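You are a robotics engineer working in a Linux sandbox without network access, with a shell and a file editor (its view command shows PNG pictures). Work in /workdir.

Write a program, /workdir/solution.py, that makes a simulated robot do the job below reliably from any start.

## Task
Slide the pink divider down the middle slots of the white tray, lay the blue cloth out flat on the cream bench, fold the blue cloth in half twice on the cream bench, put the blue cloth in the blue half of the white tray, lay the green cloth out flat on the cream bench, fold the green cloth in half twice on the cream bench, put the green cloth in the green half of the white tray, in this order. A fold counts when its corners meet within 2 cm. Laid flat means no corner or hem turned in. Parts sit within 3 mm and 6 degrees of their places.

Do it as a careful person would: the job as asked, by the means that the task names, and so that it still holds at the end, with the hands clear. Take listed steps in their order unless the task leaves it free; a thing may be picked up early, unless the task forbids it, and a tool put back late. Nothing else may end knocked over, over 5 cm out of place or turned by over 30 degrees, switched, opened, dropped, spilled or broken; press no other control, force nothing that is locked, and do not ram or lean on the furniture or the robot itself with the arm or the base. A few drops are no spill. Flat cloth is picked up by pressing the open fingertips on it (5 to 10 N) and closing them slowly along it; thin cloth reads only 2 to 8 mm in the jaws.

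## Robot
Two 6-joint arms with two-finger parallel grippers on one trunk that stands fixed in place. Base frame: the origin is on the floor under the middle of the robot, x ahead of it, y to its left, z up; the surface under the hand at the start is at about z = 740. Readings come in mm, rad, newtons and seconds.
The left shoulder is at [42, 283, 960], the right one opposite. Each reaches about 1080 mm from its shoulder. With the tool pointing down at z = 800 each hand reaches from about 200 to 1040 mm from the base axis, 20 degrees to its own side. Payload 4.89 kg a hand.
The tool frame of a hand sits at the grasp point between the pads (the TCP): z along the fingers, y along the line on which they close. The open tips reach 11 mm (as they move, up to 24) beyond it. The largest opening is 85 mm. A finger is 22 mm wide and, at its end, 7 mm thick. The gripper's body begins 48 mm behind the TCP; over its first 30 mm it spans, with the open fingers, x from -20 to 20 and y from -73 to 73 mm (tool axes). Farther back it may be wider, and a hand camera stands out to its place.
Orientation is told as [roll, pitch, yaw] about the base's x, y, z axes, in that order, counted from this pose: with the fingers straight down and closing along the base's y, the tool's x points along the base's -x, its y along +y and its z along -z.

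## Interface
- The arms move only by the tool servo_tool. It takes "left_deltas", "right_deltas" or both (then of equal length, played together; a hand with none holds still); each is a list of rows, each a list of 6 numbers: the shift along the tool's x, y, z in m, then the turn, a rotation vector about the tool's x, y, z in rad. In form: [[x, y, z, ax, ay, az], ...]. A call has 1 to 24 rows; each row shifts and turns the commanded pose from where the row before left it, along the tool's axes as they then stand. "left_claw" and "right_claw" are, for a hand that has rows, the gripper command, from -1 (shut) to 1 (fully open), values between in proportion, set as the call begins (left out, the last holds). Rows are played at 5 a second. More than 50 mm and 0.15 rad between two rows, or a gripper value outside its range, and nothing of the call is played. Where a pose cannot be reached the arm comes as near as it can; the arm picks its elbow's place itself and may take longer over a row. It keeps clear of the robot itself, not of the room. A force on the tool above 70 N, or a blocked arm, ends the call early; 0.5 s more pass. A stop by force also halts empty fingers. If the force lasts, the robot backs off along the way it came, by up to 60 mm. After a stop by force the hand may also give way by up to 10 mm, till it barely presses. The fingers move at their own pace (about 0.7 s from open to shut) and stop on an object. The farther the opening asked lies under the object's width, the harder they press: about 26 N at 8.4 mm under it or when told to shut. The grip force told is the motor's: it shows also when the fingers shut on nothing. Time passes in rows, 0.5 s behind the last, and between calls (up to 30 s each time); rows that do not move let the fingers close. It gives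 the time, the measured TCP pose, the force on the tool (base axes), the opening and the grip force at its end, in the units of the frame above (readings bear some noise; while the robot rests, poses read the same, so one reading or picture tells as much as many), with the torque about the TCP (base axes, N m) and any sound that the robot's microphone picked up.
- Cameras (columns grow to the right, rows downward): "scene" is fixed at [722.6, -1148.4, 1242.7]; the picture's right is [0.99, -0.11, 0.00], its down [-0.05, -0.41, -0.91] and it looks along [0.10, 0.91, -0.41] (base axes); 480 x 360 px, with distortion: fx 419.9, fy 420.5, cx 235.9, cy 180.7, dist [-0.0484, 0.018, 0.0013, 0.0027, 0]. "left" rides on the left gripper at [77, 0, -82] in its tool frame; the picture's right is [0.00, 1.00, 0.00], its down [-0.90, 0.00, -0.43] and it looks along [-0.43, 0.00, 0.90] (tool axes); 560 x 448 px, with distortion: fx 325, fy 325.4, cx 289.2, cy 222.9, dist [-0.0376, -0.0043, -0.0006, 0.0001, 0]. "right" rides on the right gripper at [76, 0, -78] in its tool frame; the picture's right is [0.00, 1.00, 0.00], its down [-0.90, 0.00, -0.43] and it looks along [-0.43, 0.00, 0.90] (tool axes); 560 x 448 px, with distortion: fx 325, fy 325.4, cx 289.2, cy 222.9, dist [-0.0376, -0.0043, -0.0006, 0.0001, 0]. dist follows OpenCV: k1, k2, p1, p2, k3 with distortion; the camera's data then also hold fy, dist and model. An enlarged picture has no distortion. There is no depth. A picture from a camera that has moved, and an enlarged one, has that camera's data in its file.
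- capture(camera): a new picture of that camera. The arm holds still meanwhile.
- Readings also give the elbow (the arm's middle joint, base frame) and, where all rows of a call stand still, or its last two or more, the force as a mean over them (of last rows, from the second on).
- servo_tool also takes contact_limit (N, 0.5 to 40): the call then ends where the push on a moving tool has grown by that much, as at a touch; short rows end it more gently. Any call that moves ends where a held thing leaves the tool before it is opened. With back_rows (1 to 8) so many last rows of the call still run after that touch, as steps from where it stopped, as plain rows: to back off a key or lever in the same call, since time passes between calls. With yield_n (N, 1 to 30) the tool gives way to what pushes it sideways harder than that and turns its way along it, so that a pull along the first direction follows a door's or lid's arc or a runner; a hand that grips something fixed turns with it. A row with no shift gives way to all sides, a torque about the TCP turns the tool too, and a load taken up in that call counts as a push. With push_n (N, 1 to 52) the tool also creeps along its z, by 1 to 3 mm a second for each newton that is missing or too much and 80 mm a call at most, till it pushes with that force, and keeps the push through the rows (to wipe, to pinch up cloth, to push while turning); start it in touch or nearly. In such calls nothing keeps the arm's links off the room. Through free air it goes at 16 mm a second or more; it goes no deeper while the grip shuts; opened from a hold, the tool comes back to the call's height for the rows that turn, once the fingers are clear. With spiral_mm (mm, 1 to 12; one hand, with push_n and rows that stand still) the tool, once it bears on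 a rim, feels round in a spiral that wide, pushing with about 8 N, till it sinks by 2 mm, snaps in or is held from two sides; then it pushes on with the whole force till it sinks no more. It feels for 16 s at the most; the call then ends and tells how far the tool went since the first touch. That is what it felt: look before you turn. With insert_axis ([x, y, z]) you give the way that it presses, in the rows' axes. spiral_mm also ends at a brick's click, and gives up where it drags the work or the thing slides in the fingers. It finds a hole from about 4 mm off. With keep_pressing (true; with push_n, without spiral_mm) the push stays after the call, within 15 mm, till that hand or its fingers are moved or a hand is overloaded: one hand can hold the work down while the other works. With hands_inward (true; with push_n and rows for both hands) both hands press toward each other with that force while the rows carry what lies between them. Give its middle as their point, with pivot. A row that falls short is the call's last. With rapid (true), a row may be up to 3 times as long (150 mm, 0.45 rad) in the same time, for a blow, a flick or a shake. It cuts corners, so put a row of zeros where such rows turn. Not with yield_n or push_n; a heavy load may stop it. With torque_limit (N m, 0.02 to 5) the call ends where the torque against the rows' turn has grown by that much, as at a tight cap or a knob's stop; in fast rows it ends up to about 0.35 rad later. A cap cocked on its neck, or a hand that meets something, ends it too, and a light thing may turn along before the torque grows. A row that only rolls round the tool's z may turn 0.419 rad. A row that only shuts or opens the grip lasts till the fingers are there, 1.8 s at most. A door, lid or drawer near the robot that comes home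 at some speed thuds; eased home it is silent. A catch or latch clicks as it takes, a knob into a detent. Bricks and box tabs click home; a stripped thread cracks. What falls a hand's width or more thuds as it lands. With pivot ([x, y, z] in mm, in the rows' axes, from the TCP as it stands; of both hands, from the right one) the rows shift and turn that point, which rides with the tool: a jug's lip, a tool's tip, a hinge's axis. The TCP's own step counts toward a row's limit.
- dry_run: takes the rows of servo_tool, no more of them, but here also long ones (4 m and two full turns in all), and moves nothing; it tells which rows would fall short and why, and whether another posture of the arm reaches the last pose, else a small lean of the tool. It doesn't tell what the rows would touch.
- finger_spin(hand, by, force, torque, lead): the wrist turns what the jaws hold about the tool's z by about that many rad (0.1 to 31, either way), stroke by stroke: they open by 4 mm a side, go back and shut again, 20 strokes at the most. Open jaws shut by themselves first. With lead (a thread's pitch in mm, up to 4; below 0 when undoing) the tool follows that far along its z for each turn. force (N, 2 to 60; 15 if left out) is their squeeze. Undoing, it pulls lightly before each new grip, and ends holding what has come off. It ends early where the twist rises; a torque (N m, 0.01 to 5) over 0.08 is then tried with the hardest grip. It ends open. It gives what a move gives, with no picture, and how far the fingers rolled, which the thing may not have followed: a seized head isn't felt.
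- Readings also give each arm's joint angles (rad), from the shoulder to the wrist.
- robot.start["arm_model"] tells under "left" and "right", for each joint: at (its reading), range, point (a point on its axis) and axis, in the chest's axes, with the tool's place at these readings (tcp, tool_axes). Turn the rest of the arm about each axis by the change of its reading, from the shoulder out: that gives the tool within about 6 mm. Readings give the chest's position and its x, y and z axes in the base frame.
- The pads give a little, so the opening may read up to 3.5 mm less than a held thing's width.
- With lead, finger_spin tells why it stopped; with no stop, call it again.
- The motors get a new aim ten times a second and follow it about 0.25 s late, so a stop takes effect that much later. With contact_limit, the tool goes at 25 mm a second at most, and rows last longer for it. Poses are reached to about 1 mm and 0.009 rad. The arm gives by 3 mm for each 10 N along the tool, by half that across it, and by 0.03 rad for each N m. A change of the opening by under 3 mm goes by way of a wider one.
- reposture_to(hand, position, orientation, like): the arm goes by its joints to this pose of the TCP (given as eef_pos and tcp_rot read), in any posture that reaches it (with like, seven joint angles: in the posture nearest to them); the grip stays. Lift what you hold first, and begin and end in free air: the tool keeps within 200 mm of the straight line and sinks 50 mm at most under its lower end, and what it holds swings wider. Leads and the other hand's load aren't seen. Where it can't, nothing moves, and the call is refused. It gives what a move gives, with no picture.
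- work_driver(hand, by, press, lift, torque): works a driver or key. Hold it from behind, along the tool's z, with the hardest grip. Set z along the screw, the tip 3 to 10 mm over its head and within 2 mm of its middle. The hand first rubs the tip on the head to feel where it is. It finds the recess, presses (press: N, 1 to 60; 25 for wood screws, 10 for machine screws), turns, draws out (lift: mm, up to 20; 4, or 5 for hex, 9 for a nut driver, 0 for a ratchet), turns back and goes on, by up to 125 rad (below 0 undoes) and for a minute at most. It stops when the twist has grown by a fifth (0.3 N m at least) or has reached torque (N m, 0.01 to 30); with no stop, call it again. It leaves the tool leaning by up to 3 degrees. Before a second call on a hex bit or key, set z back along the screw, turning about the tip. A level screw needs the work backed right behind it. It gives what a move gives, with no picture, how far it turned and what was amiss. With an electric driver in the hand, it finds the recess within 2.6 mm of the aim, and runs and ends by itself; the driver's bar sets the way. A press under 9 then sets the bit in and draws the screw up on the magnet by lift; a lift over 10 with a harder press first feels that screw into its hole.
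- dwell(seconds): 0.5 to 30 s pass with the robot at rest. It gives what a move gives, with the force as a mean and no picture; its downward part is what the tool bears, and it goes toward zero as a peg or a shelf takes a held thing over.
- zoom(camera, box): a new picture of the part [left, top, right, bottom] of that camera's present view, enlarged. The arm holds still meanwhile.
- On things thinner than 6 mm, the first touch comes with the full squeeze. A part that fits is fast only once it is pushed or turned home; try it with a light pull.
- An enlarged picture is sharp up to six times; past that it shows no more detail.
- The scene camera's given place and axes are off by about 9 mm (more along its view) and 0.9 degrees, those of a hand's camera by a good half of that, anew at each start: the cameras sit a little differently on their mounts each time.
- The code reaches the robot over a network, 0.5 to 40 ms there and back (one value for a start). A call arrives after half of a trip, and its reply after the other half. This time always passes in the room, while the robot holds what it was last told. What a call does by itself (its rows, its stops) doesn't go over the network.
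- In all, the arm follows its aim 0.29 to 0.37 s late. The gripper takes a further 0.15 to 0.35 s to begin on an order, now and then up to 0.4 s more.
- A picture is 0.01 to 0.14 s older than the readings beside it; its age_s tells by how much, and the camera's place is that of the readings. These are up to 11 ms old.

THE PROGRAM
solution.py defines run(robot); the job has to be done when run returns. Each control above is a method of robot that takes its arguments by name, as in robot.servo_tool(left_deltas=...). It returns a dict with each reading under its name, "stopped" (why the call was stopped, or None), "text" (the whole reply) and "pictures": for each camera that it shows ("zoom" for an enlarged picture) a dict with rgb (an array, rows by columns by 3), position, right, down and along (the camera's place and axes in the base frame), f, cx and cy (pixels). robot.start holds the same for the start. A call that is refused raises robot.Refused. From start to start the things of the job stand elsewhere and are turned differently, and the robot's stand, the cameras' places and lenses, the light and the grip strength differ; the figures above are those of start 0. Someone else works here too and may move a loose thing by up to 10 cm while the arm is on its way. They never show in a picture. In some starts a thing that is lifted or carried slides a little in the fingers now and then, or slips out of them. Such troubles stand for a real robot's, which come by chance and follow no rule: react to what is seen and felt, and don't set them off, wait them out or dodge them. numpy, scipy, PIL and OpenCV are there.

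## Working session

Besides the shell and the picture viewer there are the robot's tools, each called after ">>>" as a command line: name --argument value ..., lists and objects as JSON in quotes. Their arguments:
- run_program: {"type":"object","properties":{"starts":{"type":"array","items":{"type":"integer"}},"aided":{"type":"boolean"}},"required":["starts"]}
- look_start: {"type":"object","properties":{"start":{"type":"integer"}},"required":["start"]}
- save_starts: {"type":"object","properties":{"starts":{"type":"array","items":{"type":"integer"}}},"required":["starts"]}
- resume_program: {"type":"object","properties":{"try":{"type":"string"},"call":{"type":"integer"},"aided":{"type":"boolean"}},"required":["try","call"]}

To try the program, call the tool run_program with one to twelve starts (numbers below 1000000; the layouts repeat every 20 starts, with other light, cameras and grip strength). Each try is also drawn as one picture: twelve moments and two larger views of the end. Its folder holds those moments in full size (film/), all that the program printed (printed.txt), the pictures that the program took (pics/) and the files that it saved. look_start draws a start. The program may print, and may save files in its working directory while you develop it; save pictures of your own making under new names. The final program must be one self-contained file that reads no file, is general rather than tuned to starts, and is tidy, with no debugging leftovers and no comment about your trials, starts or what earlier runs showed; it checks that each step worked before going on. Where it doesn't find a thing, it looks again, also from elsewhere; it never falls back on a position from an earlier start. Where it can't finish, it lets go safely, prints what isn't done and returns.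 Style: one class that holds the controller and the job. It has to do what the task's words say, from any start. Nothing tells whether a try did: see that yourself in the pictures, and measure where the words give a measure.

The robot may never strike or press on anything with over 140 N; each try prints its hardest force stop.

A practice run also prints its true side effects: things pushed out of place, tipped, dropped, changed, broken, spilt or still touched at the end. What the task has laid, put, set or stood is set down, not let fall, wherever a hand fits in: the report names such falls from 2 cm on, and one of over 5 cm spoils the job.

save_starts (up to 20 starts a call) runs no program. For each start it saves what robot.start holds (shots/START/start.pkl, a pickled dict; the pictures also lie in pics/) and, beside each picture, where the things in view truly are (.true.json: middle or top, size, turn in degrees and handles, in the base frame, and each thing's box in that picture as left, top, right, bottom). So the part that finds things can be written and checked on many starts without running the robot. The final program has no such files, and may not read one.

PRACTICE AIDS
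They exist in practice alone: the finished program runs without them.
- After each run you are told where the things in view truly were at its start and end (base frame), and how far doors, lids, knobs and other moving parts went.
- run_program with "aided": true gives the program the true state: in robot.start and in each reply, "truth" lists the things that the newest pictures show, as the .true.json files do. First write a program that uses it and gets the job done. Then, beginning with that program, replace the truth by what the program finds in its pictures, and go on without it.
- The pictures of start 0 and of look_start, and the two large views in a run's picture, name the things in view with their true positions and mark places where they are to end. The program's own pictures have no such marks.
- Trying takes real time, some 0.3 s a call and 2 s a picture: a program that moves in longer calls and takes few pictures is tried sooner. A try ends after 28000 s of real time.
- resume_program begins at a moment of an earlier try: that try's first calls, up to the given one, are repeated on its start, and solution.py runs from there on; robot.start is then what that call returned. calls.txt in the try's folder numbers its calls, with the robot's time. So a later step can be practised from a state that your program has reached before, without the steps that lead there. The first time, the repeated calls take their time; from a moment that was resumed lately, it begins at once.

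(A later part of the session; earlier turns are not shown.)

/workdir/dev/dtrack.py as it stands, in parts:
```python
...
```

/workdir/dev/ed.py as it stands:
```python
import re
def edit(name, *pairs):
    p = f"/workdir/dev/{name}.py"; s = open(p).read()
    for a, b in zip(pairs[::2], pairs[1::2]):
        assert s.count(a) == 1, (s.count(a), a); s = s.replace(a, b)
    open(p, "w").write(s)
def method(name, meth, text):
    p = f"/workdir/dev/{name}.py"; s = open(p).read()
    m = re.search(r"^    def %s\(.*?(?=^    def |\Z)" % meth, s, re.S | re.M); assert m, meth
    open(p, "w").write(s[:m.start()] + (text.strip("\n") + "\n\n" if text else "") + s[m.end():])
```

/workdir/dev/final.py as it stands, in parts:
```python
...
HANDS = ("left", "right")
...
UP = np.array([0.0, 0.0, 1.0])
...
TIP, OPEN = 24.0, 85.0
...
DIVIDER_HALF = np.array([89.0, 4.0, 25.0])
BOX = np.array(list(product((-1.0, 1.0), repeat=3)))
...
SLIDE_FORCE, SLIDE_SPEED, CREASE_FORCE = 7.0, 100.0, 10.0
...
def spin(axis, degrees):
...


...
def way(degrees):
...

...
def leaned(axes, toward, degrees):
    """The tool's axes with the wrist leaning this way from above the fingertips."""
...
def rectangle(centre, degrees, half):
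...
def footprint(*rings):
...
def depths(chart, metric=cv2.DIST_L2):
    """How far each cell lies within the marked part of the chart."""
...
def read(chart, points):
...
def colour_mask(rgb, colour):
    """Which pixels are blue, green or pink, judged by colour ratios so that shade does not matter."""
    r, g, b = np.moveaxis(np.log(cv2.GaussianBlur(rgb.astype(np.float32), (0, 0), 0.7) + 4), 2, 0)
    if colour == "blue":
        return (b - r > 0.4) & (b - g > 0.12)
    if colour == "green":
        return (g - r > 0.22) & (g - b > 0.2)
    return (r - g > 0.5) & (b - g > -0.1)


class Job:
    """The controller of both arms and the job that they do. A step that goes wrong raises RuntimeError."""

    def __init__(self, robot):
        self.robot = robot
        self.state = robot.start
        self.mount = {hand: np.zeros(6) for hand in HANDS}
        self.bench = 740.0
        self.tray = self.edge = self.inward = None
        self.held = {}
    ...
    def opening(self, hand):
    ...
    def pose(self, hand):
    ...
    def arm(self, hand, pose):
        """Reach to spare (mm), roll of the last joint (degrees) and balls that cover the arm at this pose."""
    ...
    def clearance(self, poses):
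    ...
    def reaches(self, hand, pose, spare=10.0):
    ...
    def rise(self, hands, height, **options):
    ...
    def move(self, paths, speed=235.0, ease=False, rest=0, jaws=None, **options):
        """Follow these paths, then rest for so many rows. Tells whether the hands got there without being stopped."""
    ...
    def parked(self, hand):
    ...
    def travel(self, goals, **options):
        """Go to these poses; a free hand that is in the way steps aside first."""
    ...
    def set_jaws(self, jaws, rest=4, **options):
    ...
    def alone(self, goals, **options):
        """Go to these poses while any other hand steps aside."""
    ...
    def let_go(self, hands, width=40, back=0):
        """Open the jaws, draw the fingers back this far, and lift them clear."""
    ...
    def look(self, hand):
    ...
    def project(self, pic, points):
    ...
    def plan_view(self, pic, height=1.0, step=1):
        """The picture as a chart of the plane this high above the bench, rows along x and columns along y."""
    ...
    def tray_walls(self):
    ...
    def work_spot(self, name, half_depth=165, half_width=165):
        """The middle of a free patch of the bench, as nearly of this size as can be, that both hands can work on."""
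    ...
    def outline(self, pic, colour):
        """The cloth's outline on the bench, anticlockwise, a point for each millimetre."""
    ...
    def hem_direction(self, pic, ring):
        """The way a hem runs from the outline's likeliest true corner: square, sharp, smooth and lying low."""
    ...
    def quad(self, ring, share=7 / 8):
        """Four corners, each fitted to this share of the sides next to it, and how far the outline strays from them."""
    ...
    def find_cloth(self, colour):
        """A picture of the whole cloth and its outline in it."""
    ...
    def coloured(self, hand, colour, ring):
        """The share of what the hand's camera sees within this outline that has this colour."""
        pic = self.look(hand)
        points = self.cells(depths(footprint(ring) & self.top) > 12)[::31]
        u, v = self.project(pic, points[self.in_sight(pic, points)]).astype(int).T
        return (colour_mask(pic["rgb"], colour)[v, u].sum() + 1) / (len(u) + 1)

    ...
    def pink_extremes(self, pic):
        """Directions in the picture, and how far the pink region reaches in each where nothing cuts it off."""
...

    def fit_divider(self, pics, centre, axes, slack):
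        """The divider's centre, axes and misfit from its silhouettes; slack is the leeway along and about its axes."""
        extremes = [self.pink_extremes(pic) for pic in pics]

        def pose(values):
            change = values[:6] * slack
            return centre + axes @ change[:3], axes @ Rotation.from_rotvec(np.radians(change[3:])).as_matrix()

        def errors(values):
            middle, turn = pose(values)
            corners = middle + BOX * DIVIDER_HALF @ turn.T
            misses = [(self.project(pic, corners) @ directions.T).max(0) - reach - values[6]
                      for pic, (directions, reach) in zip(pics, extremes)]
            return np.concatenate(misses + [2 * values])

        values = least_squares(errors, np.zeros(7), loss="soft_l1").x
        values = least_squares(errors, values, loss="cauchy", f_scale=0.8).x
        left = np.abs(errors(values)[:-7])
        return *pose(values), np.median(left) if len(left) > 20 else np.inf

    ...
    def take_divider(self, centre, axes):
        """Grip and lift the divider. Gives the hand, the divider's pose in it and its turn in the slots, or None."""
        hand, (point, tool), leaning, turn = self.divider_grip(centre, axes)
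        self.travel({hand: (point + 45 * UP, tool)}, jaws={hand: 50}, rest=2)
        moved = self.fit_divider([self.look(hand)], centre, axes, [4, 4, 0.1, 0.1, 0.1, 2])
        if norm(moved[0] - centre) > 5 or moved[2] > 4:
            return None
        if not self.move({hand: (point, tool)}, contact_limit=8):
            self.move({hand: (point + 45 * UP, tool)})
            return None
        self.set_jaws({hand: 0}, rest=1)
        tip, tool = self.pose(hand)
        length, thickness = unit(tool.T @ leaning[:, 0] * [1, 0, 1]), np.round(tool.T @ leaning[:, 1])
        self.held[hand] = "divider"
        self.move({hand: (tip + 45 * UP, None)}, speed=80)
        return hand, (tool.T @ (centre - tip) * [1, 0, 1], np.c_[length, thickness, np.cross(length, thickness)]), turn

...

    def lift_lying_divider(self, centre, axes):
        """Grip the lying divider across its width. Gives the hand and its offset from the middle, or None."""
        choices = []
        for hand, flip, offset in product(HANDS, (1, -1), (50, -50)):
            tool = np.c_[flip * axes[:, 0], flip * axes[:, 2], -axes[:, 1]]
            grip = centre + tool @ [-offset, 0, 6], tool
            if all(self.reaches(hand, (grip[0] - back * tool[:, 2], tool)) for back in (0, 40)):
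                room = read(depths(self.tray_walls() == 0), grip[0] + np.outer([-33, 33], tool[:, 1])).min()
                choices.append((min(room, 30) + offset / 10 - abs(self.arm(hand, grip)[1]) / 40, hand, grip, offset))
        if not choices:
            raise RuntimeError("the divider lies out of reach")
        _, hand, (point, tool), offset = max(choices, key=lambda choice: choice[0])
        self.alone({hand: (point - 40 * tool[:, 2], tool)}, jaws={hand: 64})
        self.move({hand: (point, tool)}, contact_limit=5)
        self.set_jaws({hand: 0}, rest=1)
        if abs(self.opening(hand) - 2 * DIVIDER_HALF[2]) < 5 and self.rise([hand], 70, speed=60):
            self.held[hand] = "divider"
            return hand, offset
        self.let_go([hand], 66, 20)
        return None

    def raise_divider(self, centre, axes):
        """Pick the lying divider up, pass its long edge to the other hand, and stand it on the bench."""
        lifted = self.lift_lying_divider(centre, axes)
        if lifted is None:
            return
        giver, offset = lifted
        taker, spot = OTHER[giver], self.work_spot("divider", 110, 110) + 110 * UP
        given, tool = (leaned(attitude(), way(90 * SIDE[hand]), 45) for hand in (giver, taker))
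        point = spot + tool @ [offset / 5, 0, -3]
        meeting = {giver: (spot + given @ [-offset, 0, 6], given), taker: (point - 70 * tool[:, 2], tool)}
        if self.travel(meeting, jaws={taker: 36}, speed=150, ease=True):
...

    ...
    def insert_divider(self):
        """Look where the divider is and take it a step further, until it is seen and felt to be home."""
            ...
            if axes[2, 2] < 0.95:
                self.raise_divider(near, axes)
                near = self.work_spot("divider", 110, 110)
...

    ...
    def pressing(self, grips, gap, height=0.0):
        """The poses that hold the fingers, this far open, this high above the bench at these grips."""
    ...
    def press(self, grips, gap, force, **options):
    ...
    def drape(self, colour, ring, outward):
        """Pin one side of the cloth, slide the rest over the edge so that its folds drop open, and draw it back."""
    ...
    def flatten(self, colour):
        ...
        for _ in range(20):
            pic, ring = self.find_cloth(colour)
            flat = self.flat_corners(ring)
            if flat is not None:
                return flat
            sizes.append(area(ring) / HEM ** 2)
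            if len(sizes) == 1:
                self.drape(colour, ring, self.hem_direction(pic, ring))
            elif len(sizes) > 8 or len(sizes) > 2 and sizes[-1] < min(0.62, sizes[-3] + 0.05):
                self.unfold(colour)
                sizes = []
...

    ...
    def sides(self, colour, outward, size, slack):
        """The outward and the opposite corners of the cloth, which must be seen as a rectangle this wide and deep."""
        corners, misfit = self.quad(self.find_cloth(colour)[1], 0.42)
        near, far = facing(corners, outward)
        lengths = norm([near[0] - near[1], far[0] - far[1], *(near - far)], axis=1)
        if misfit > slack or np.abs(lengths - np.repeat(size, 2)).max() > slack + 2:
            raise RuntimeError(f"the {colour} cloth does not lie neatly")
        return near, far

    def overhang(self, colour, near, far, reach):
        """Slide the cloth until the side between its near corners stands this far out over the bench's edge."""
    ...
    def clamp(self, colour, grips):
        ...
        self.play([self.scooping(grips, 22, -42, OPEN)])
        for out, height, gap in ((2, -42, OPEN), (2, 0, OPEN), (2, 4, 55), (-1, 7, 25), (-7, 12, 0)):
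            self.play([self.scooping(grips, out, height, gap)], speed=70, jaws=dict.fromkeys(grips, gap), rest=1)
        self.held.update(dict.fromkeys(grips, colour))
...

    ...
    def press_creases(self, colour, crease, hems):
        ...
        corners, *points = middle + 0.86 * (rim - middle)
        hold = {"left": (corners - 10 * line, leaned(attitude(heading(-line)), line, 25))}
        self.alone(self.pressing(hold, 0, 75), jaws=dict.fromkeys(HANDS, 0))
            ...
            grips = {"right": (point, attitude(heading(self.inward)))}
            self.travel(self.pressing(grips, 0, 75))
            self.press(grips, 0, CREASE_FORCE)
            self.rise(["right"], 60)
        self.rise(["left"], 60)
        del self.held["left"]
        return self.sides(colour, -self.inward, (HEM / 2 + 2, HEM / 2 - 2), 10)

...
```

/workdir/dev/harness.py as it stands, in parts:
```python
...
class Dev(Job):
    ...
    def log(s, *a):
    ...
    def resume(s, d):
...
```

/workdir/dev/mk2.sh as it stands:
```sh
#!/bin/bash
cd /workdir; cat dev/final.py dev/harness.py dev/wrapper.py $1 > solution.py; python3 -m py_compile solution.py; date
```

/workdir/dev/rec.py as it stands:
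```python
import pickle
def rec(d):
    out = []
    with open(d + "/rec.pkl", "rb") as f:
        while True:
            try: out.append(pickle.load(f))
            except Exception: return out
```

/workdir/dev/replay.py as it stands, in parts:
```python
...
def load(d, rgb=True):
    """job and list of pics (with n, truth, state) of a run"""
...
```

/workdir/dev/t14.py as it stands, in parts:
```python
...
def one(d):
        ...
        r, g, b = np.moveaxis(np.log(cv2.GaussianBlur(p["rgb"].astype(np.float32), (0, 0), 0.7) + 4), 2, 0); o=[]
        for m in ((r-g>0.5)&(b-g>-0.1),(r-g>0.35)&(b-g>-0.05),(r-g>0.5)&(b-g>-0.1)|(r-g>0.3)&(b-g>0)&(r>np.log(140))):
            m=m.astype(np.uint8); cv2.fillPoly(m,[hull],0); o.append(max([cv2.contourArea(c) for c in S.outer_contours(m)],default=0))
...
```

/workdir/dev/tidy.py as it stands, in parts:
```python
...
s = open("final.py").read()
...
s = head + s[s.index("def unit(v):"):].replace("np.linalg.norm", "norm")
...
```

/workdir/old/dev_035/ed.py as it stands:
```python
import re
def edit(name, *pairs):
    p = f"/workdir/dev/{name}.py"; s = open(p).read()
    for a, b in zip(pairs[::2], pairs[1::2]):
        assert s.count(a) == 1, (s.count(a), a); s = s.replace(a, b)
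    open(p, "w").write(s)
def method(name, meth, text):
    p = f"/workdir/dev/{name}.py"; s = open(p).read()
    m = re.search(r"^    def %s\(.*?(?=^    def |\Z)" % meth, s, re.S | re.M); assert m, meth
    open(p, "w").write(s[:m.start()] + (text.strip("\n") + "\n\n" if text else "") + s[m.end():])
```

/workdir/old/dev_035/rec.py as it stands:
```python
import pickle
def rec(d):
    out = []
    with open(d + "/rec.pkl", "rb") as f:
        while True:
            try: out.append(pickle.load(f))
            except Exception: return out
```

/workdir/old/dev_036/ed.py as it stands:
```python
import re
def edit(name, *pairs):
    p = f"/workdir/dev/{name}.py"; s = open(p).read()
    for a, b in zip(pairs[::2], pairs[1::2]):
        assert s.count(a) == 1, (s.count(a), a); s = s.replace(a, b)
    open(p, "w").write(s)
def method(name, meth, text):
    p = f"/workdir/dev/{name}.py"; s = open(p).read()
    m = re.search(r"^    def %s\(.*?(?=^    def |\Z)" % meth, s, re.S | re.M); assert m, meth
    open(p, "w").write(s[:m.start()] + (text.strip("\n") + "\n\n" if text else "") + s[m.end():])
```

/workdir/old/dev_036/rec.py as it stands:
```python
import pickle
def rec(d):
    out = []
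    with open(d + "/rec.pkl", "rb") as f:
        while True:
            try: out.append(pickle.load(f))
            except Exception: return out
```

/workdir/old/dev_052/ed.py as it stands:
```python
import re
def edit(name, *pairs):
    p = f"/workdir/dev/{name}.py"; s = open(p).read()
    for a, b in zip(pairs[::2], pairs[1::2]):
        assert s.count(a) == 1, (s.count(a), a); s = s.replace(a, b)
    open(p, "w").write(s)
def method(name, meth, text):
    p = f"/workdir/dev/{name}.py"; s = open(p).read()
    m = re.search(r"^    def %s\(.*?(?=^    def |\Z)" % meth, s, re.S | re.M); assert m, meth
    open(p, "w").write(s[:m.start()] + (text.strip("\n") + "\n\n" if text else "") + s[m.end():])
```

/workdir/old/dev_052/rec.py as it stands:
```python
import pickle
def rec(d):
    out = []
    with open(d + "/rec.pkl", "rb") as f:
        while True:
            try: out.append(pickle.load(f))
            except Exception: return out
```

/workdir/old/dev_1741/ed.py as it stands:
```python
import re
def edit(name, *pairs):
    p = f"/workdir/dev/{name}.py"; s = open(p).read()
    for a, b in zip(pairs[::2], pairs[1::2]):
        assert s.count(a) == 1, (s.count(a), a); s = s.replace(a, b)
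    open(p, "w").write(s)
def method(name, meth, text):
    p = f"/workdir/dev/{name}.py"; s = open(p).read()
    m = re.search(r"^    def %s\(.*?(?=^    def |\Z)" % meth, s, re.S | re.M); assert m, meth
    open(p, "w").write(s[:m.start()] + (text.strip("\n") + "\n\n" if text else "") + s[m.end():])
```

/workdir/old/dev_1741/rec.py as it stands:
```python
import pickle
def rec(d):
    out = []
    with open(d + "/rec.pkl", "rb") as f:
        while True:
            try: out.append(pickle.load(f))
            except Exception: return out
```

View /workdir/view/s.png

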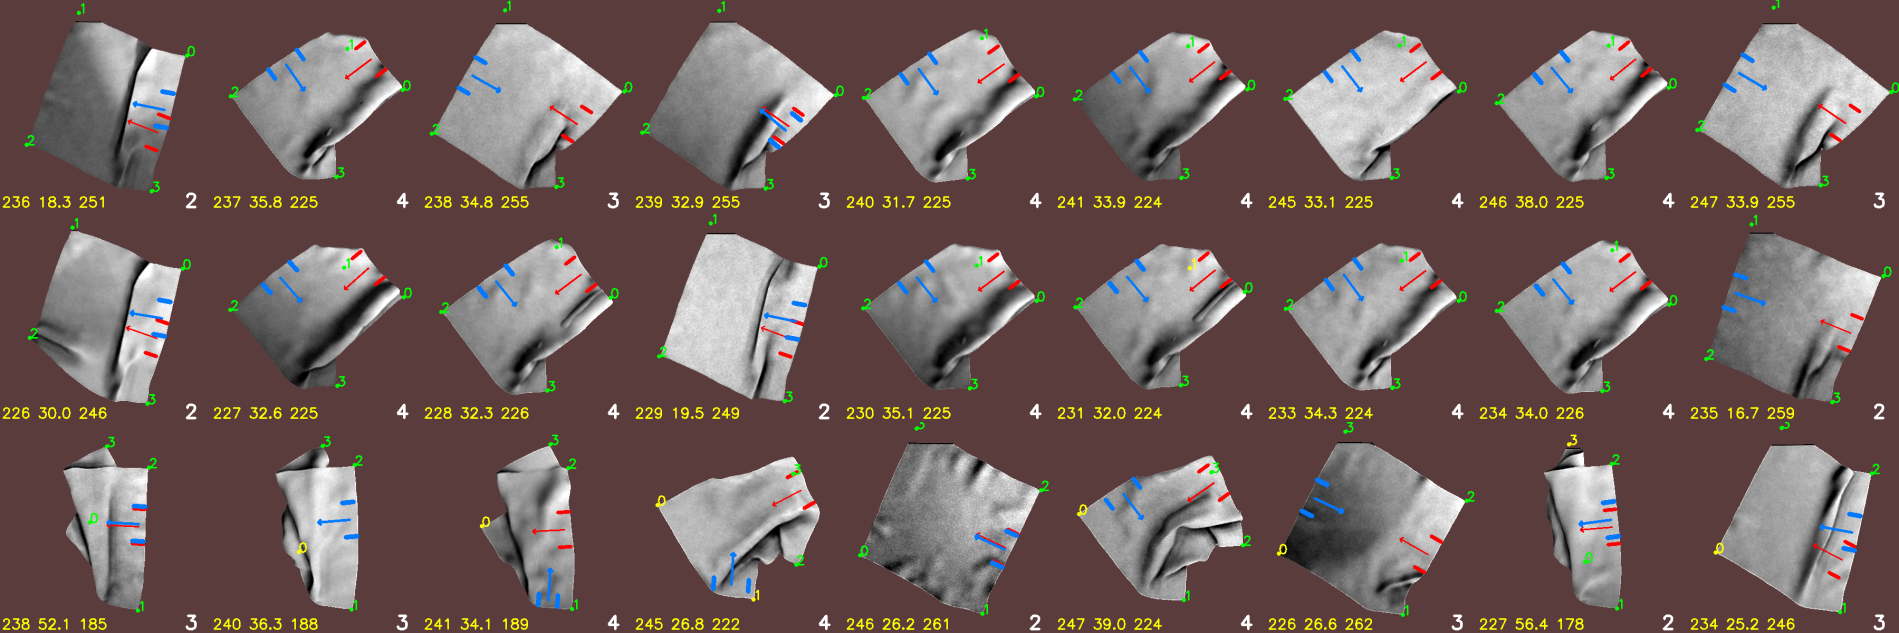

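```bash
cd /workdir/dev; cp final.py ../old/final_064.py 2>/dev/null || (ls ..; ls -d ../*old* old*); python3 - <<'E'
from ed import *
edit("final",
"    return (r - g > 0.5) & (b - g > -0.1)\n","    return (r - g > 0.35) & (b - g > -0.1)\n",
'''    def fit_divider(self, pics, centre, axes, slack):''','''    def overshoot(self, pic, extremes, centre, axes):
        """By how many pixels the pink region reaches beyond a divider at this pose, direction by direction."""
        directions, reach = extremes
        return reach - (self.project(pic, centre + BOX * DIVIDER_HALF @ axes.T) @ directions.T).max(0)

    def fit_divider(self, pics, centre, axes, slack):''',
'''            middle, turn = pose(values)
            corners = middle + BOX * DIVIDER_HALF @ turn.T
            misses = [(self.project(pic, corners) @ directions.T).max(0) - reach - values[6]
                      for pic, (directions, reach) in zip(pics, extremes)]
''','''            misses = [self.overshoot(pic, seen, *pose(values)) + values[6] for pic, seen in zip(pics, extremes)]
''',
'''        moved = self.fit_divider([self.look(hand)], centre, axes, [4, 4, 0.1, 0.1, 0.1, 2])
        if norm(moved[0] - centre) > 5 or moved[2] > 4:
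''','''        pic = self.look(hand)
        if max(self.overshoot(pic, self.pink_extremes(pic), centre, axes), default=np.inf) > 14:
''',
'''            if len(sizes) == 1:
                self.drape(colour, ring, self.hem_direction(pic, ring))
            elif len(sizes) > 8 or len(sizes) > 2 and sizes[-1] < min(0.62, sizes[-3] + 0.05):
''','''            hem = self.hem_direction(pic, ring)
            if len(sizes) == 1 or len(sizes) == 2 and hem @ self.inward > -0.8:
                self.drape(colour, ring, hem)
            elif len(sizes) > 9 or len(sizes) > 3 and sizes[-1] < min(0.62, sizes[-4] + 0.05):
''',
'''        if misfit > slack or np.abs(lengths - np.repeat(size, 2)).max() > slack + 2:
''','''        if misfit > slack or excess.max() > slack + 2 or excess.min() < -24:
''',
'''        lengths = norm([near[0] - near[1], far[0] - far[1], *(near - far)], axis=1)
''','''        excess = norm([near[0] - near[1], far[0] - far[1], *(near - far)], axis=1) - np.repeat(size, 2)
''',
'''        for out, height, gap in ((2, -42, OPEN), (2, 0, OPEN), (2, 4, 55), (-1, 7, 25), (-7, 12, 0)):
''','''        for out, height, gap in ((2, -42, OPEN), *np.linspace((2, 0, OPEN), (-1, 7, 25), 5), (-7, 12, 0)):
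''')
E
./mk2.sh
sed -i 's/(r-g>0.35)&(b-g>-0.05)/(r-g>0.35)\&(b-g>-0.1)/' t13.py t14.py; python3 t13.py | sed -n 5,7p; python3 t14.py
cat > t15.py <<'E'
import sys,glob,re; sys.path.insert(0,'/workdir/dev')
from replay import *
from multiprocessing import Pool
def one(d):
    j,pics=load(d); P={p["n"]:p for p in pics}; out=[]; col="blue"
    for l in open(d+"/log.txt"):
        if "*green" in l: col="green"
        if "*m2" in l and int(l[1:].split()[0]) in P:
            p=P[int(l[1:].split()[0])]
            if p["position"][2]<1150: continue
            ring=j.outline(p,col); view=j.plan_view(p); middle=S.depths(S.footprint(ring))>23
            shade = cv2.GaussianBlur(np.log(view.sum(2, np.float32) + 10), (0, 0), 1.2)
            out.append("%d"%(1000*np.percentile(np.hypot(*np.gradient(shade))[middle], 99))+("!" if int(l.split()[-1])>20 else ""))
    return d[-3:]+": "+" ".join(out)
if __name__=="__main__": print(" | ".join(Pool(8).map(one,sorted(glob.glob("/workdir/runs/064_*")+glob.glob("/workdir/runs/059_*")))))
E
python3 t15.py
cat > t16.py <<'E'
import sys; sys.path.insert(0,'/workdir/dev')
from final import *
from rec import rec
class R: start=rec("/workdir/runs/060_start229")[0][3]
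j=Job(R)
for c,yaw,tilt in (([938,-138,754],-115,24),([946,-92,754],-82,24),([965,-150,744],-115,0),([970,-95,744],-82,0),([1000,-95,744],-82,0),([920,-10,744],-90,0),([950,20,744],-90,0)):
    axes=spin(UP,yaw)@spin([1,0,0],90); ok=[]
    if tilt: axes=leaned(axes,way(yaw+90),tilt)
    for hand,flip,offset,pitch,lean in product(HANDS,(1,-1),(50,-50),(0,20,-20,40,-40),np.arange(-32,33,4)):
        tool=np.c_[flip*axes[:,0],flip*axes[:,2],-axes[:,1]]; p=c+tool@[-offset,0,6]; tool=tool@spin([1,0,0],lean)@spin([0,1,0],pitch)
        if all(j.reaches(hand,(p-b*tool[:,2],tool)) for b in (0,40)) and j.reaches(hand,(p+70*UP,tool),3): ok.append((abs(int(lean)),abs(pitch),hand[0],offset))
    print(c,yaw,tilt,[min([o for o in ok if o[1]==q],default=None) for q in (0,20,40)])
E
python3 t16.py
```

```text
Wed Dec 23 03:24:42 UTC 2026
1 mean [-0.02  0.11 -0.76  0.26  1.18 -3.65 -0.01 -0.37  0.08  0.26] 
  sd [0.53 0.52 0.6  0.04 1.06 1.13 0.63 0.56 0.56 0.05] 
  max [1.07 1.27 2.3  0.34 4.46 5.73 1.62 2.01 2.04 0.36]
[[ 0.   0.   0.   0.   1.  23.5]
 [ 2.   2.5  2.5  4.  12.5 27.5]
 [ 0.   0.   0.   0.   1.  23.5]]
224: 10! 10! 12 11 | 225: 25 12 12 13 | 226: 8 8 12 10 | 227: 12 12 15 15 | 228: 9 10 9 11 | 229: 11 7 14 22! | 230: 20 11 10 13 | 231: 10 9 9 10 | 232: 8 8 12 15 | 233: 9 9 10 10 | 234: 10 9 11 11 | 235: 7 8 7 12 | 236: 12 13 163! 139! 16 14 | 237: 10 10 11 11 | 238: 11 11 13 12 | 239: 9 9 18 19 | 240: 10 10 10 10 | 241: 11 10 10 9 | 242: 13! 13! 14! 12! | 243: 10 9 10 11 10 | 244:  | 245: 10 12 12 14 | 246: 12 11 12 12 | 247: 11 10 10 11
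[938, -138, 754] -115 24 [(20, 0, 'r', -50), (4, 20, 'r', -50), (0, 40, 'r', -50)]
[946, -92, 754] -82 24 [(32, 0, 'r', -50), (28, 20, 'r', -50), (24, 40, 'l', -50)]
[965, -150, 744] -115 0 [(4, 0, 'r', -50), (0, 20, 'r', -50), (0, 40, 'r', -50)]
[970, -95, 744] -82 0 [(12, 0, 'r', -50), (8, 20, 'r', -50), (8, 40, 'l', -50)]
[1000, -95, 744] -82 0 [(20, 0, 'r', -50), (16, 20, 'r', -50), (20, 40, 'l', -50)]
[920, -10, 744] -90 0 [(8, 0, 'l', -50), (0, 20, 'l', -50), (0, 40, 'l', -50)]
[950, 20, 744] -90 0 [(12, 0, 'l', -50), (4, 20, 'l', -50), (0, 40, 'l', -50)]
```

```bash
cd /workdir/dev; python3 - <<'E'
from ed import *
method("final","lift_lying_divider",'''    def lying_grip(self, centre, axes):
        """The squarest grip across the lying divider: hand, pose, offset from its middle, and whether it slants."""
        choices, room = [], depths(self.tray_walls() == 0)
        pitches, leans = range(-40, 41, 20), range(-32, 33, 4)
        for hand, flip, end, pitch, lean in product(HANDS, (1, -1), (1, -1), pitches, leans):
            square = np.c_[flip * axes[:, 0], flip * axes[:, 2], -axes[:, 1]]
            tool = square @ spin([1, 0, 0], lean) @ spin([0, 1, 0], pitch)
            offset, slant = end * (50 - abs(lean)), abs(pitch) + 10 * abs(lean)
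            point = centre - offset * square[:, 0] + (6 + abs(lean) / 2.3) * tool[:, 2]
            if all(self.reaches(hand, (point + shift, tool), 6) for shift in (0, -40 * tool[:, 2], 70 * UP)):
                free = min(30, *read(room, point + np.outer([-33, 33], tool[:, 1])))
                merit = free + 5 * end - slant - abs(self.arm(hand, (point, tool))[1]) / 40
                choices.append((merit, hand, (point, tool), offset, slant > 0))
        if not choices:
            raise RuntimeError("the divider lies out of reach")
        return max(choices, key=lambda choice: choice[0])[1:]

    def lift_lying_divider(self, centre, axes):
        """Pick the lying divider up and stand it, or lay it nearer if only a slanting grip reaches it."""
        hand, (point, tool), offset, slants = self.lying_grip(centre, axes)
        self.alone({hand: (point - 40 * tool[:, 2], tool)}, jaws={hand: 64})
        self.move({hand: (point, tool)}, contact_limit=5)
        self.set_jaws({hand: 0}, rest=1)
        if abs(self.opening(hand) - 2 * DIVIDER_HALF[2]) < 5 and self.rise([hand], 70, speed=60):
            self.held[hand] = "divider"
            if not slants:
                self.hand_over(hand, offset)
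                return
            if self.travel({hand: (self.work_spot("divider", 110, 110) + 50 * UP, tool)}, speed=150, ease=True):
                self.rise([hand], -55, contact_limit=4)
        self.let_go([hand], 66, 20)
''')
edit("final",'''    def raise_divider(self, centre, axes):
        """Pick the lying divider up, pass its long edge to the other hand, and stand it on the bench."""
        lifted = self.lift_lying_divider(centre, axes)
        if lifted is None:
            return
        giver, offset = lifted
''','''    def hand_over(self, giver, offset):
        """Pass the long edge of the divider, held across its width, to the other hand, and stand it on the bench."""
''',"self.raise_divider(near, axes)","self.lift_lying_divider(near, axes)",
'''        shade = cv2.GaussianBlur(np.log(view.sum(2, np.float32) + 10), (0, 0), 1.2)
        ridge = np.percentile(np.hypot(*np.gradient(shade))[middle], 99)
        return mask if covered else spilt, covered and ridge < 0.06 and not''','''        return mask if covered else spilt, covered and smooth(view, middle) and not''',
'''class Job:
''','''def smooth(view, chart):
    """Whether no hem or sharp fold crosses the marked part of this plan view."""
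    shade = cv2.GaussianBlur(np.log(view.sum(2, np.float32) + 10), (0, 0), 1.2)
    return np.percentile(np.hypot(*np.gradient(shade))[chart], 99) < 0.06


class Job:
''',
'''        corners, misfit = self.quad(self.find_cloth(colour)[1], 0.42)
''','''        pic, ring = self.find_cloth(colour)
        corners, misfit = self.quad(ring, 0.42)
''',
'''            raise RuntimeError(f"the {colour} cloth does not lie neatly")
''','''            raise RuntimeError(f"the {colour} cloth does not lie neatly")
        if not smooth(self.plan_view(pic), depths(footprint(ring)) > 23):
            raise RuntimeError(f"a layer of the {colour} cloth is turned back")
''',"which must be seen as a rectangle this wide and deep","which must look smooth and this wide and deep",
"line, 25))}","line, 30))}",
'''            self.travel(self.pressing(grips, 0, 75))
            self.press(grips, 0, CREASE_FORCE)
            self.rise(["right"], 60)
        self.rise(["left"], 60)
''','''            if self.clearance(self.pressing(grips, 0)) > 12:
                self.travel(self.pressing(grips, 0, 75))
                self.press(grips, 0, CREASE_FORCE)
        self.travel({"right": self.parked("right")})
        self.rise(["left"], 60)
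''')
E
sed -i 's/if "\*m2" in l and/if re.search(r"quad.* 0$",l.rstrip()) and/; s/+("!" if int(l.split()\[-1\])>20 else "")//; s/return d\[-3:\]+": "+" ".join(out)/return d[-3:]+": "+" ".join(sorted(out,key=int)[-4:])/' t15.py
cat > g4.py <<'E'
def main(s):
    d = f"064_start{s.no}"; s.resume(d)
    s.things["green"] = rectangle(np.array([812, 244]), 0, np.array([85, 125])); s.things["blue"] = rectangle(np.array([600, 192]), 0, np.array([90, 110]))
    s.things["stand"] = rectangle(np.array([907, -119]), -115, np.array([89, 25]))
    s.insert_divider()
E
./mk2.sh dev/g4.py; python3 t15.py
```

```text
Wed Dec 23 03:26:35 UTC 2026
224: 11 11 12 12 | 225: 15 16 21 25 | 226: 12 14 17 20 | 227: 15 15 15 16 | 228: 12 12 12 13 | 229: 14 14 17 22 | 230: 14 17 17 20 | 231: 10 12 14 15 | 232: 12 13 15 15 | 233: 10 10 11 12 | 234: 11 11 12 12 | 235: 12 12 12 13 | 236: 20 132 139 163 | 237: 12 12 13 14 | 238: 13 13 13 14 | 239: 15 18 19 35 | 240: 10 10 13 13 | 241: 11 13 13 13 | 242: 13 14 14 15 | 243: 13 14 15 15 | 244:  | 245: 13 14 14 16 | 246: 13 13 15 16 | 247: 12 12 12 12
```

>>> resume_program --try "064_start244" --call 35 --aided true

```text
start 244: the program ran to its end; ended at 197 s after 81 calls; force stops 0; side effects: none; picture: runs/065_start244/film.png
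truly, at the start (base frame, mm): pink divider middle [907.0, -119.0, 769.0], turned -115.0 degrees; blue cloth middle [591.0, 192.0, 758.0], its own corners [[541.0, 289.0, 742.0], [538.0, 195.0, 741.0], [585.0, 93.0, 741.0], [669.0, 233.0, 742.0]], 31% lying open; cream bench top [768.0, -76.0, 740.0], turned -90.0 degrees; blue half of the white tray top [582.0, -386.0, 743.0], turned -90.0 degrees; green cloth middle [808.0, 244.0, 755.0], its own corners [[793.0, 214.0, 745.0], [809.0, 119.0, 741.0], [855.0, 172.0, 741.0], [855.0, 356.0, 741.0]], 37% lying open; green half of the white tray top [774.0, -386.0, 743.0], turned -90.0 degrees; white cloth tray middle [678.0, -386.0, 758.0], turned -90.0 degrees; wooden stand middle [907.0, -119.0, 749.0], turned -115.0 degrees
truly, at the end (base frame, mm): pink divider middle [678.0, -386.0, 769.0], turned -90.0 degrees; blue cloth middle [591.0, 192.0, 758.0], its own corners [[541.0, 289.0, 742.0], [538.0, 195.0, 741.0], [585.0, 93.0, 741.0], [669.0, 233.0, 742.0]], 31% lying open; cream bench top [768.0, -76.0, 740.0], turned -90.0 degrees; blue half of the white tray top [582.0, -385.0, 743.0], turned -90.0 degrees; green cloth middle [808.0, 244.0, 755.0], its own corners [[793.0, 214.0, 745.0], [809.0, 119.0, 741.0], [855.0, 172.0, 741.0], [855.0, 356.0, 741.0]], 37% lying open; white cloth tray middle [678.0, -385.0, 758.0], turned -90.0 degrees; wooden stand middle [907.0, -118.0, 749.0], turned -115.0 degrees; orange club t-shirt middle [671.0, 648.0, 785.0], its own corners (two of the hem, then the upper outer ends) [[630.0, 577.0, 742.0], [657.0, 615.0, 741.0], [790.0, 589.0, 745.0], [702.0, 582.0, 744.0]], the middle of its top edge [697.0, 645.0, 841.0], 14% lying open
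```

```bash
cd /workdir/dev; cat ../runs/065_start244/log.txt; python3 dtrack.py 065_start244 6 40
```

```text
[53 153s w97] *take
7 69 [400,429,969,85] [960,-116,775,64] ([938, -138, 754], -115.0) 
8 71 [958,-95,757,63] ([938, -138, 754], -115.0) stopped in row 1 (right hand): the force on the to
9 73 [959,-95,756,50] ([939, -137, 753], -115.0) 
10 75 [959,-96,826,50] ([940, -138, 823], -115.0) 
11 79 [589,-27,789,50] ([569, -69, 786], -115.0) 
12 81 [589,-27,756,50] ([570, -69, 753], -114.0) stopped in row 2 (right hand): the force on the to
13 82 [589,-27,757,66] ([568, -68, 744], -115.0) 
14 84 [590,-42,816,66] ([568, -68, 744], -115.0) 
15 87 [400,430,969,85] [647,-28,1091,85] ([568, -68, 744], -115.0) 
17 89 [400,430,970,85] [534,-150,902,85] ([568, -68, 744], -115.0) 
19 91 [400,429,969,85] [622,-90,893,85] ([568, -68, 744], -115.0) 
21 95 [399,430,969,85] [589,-19,776,64] ([568, -68, 744], -115.0) 
22 97 [588,-21,736,64] ([568, -68, 744], -115.0) 
23 99 [588,-21,738,50] ([567, -68, 744], -115.0) 
24 102 [588,-22,806,0] ([571, -64, 744], -113.0) stopped in row 6 (right hand): the held thing left
25 103 [588,-22,806,66] ([571, -64, 744], -113.0) 
26 105 [588,-22,871,66] ([571, -64, 744], -113.0) 
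27 108 [400,430,969,85] [647,-27,1093,85] ([571, -64, 744], -113.0) 
29 110 [400,429,969,85] [537,-144,898,85] ([571, -64, 744], -113.0) 
31 112 [400,429,969,85] [625,-83,896,85] ([571, -64, 744], -113.0) 
33 115 [398,430,969,85] [590,-18,772,64] ([571, -64, 744], -113.0) 
34 118 [593,-18,735,64] ([571, -64, 744], -113.0) 
35 120 [593,-17,738,51] ([572, -65, 744], -115.0) 
36 121 [590,-16,807,51] ([570, -64, 814], -115.0) 
37 126 [580,23,901,36] [640,-24,845,51] ([589, -27, 850], 178.0) 
38 126 [581,-5,874,36] ([589, -27, 850], 178.0) 
39 128 [579,-24,850,36] ([589, -27, 850], 178.0) 
40 130 [579,-24,850,8] ([589, -27, 850], 179.0) 
```

```bash
cd /workdir/dev; ./mk2.sh; awk 'length>120' final.py; python3 -m pyflakes final.py 2>/dev/null
```

```text
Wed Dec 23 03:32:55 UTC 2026
```

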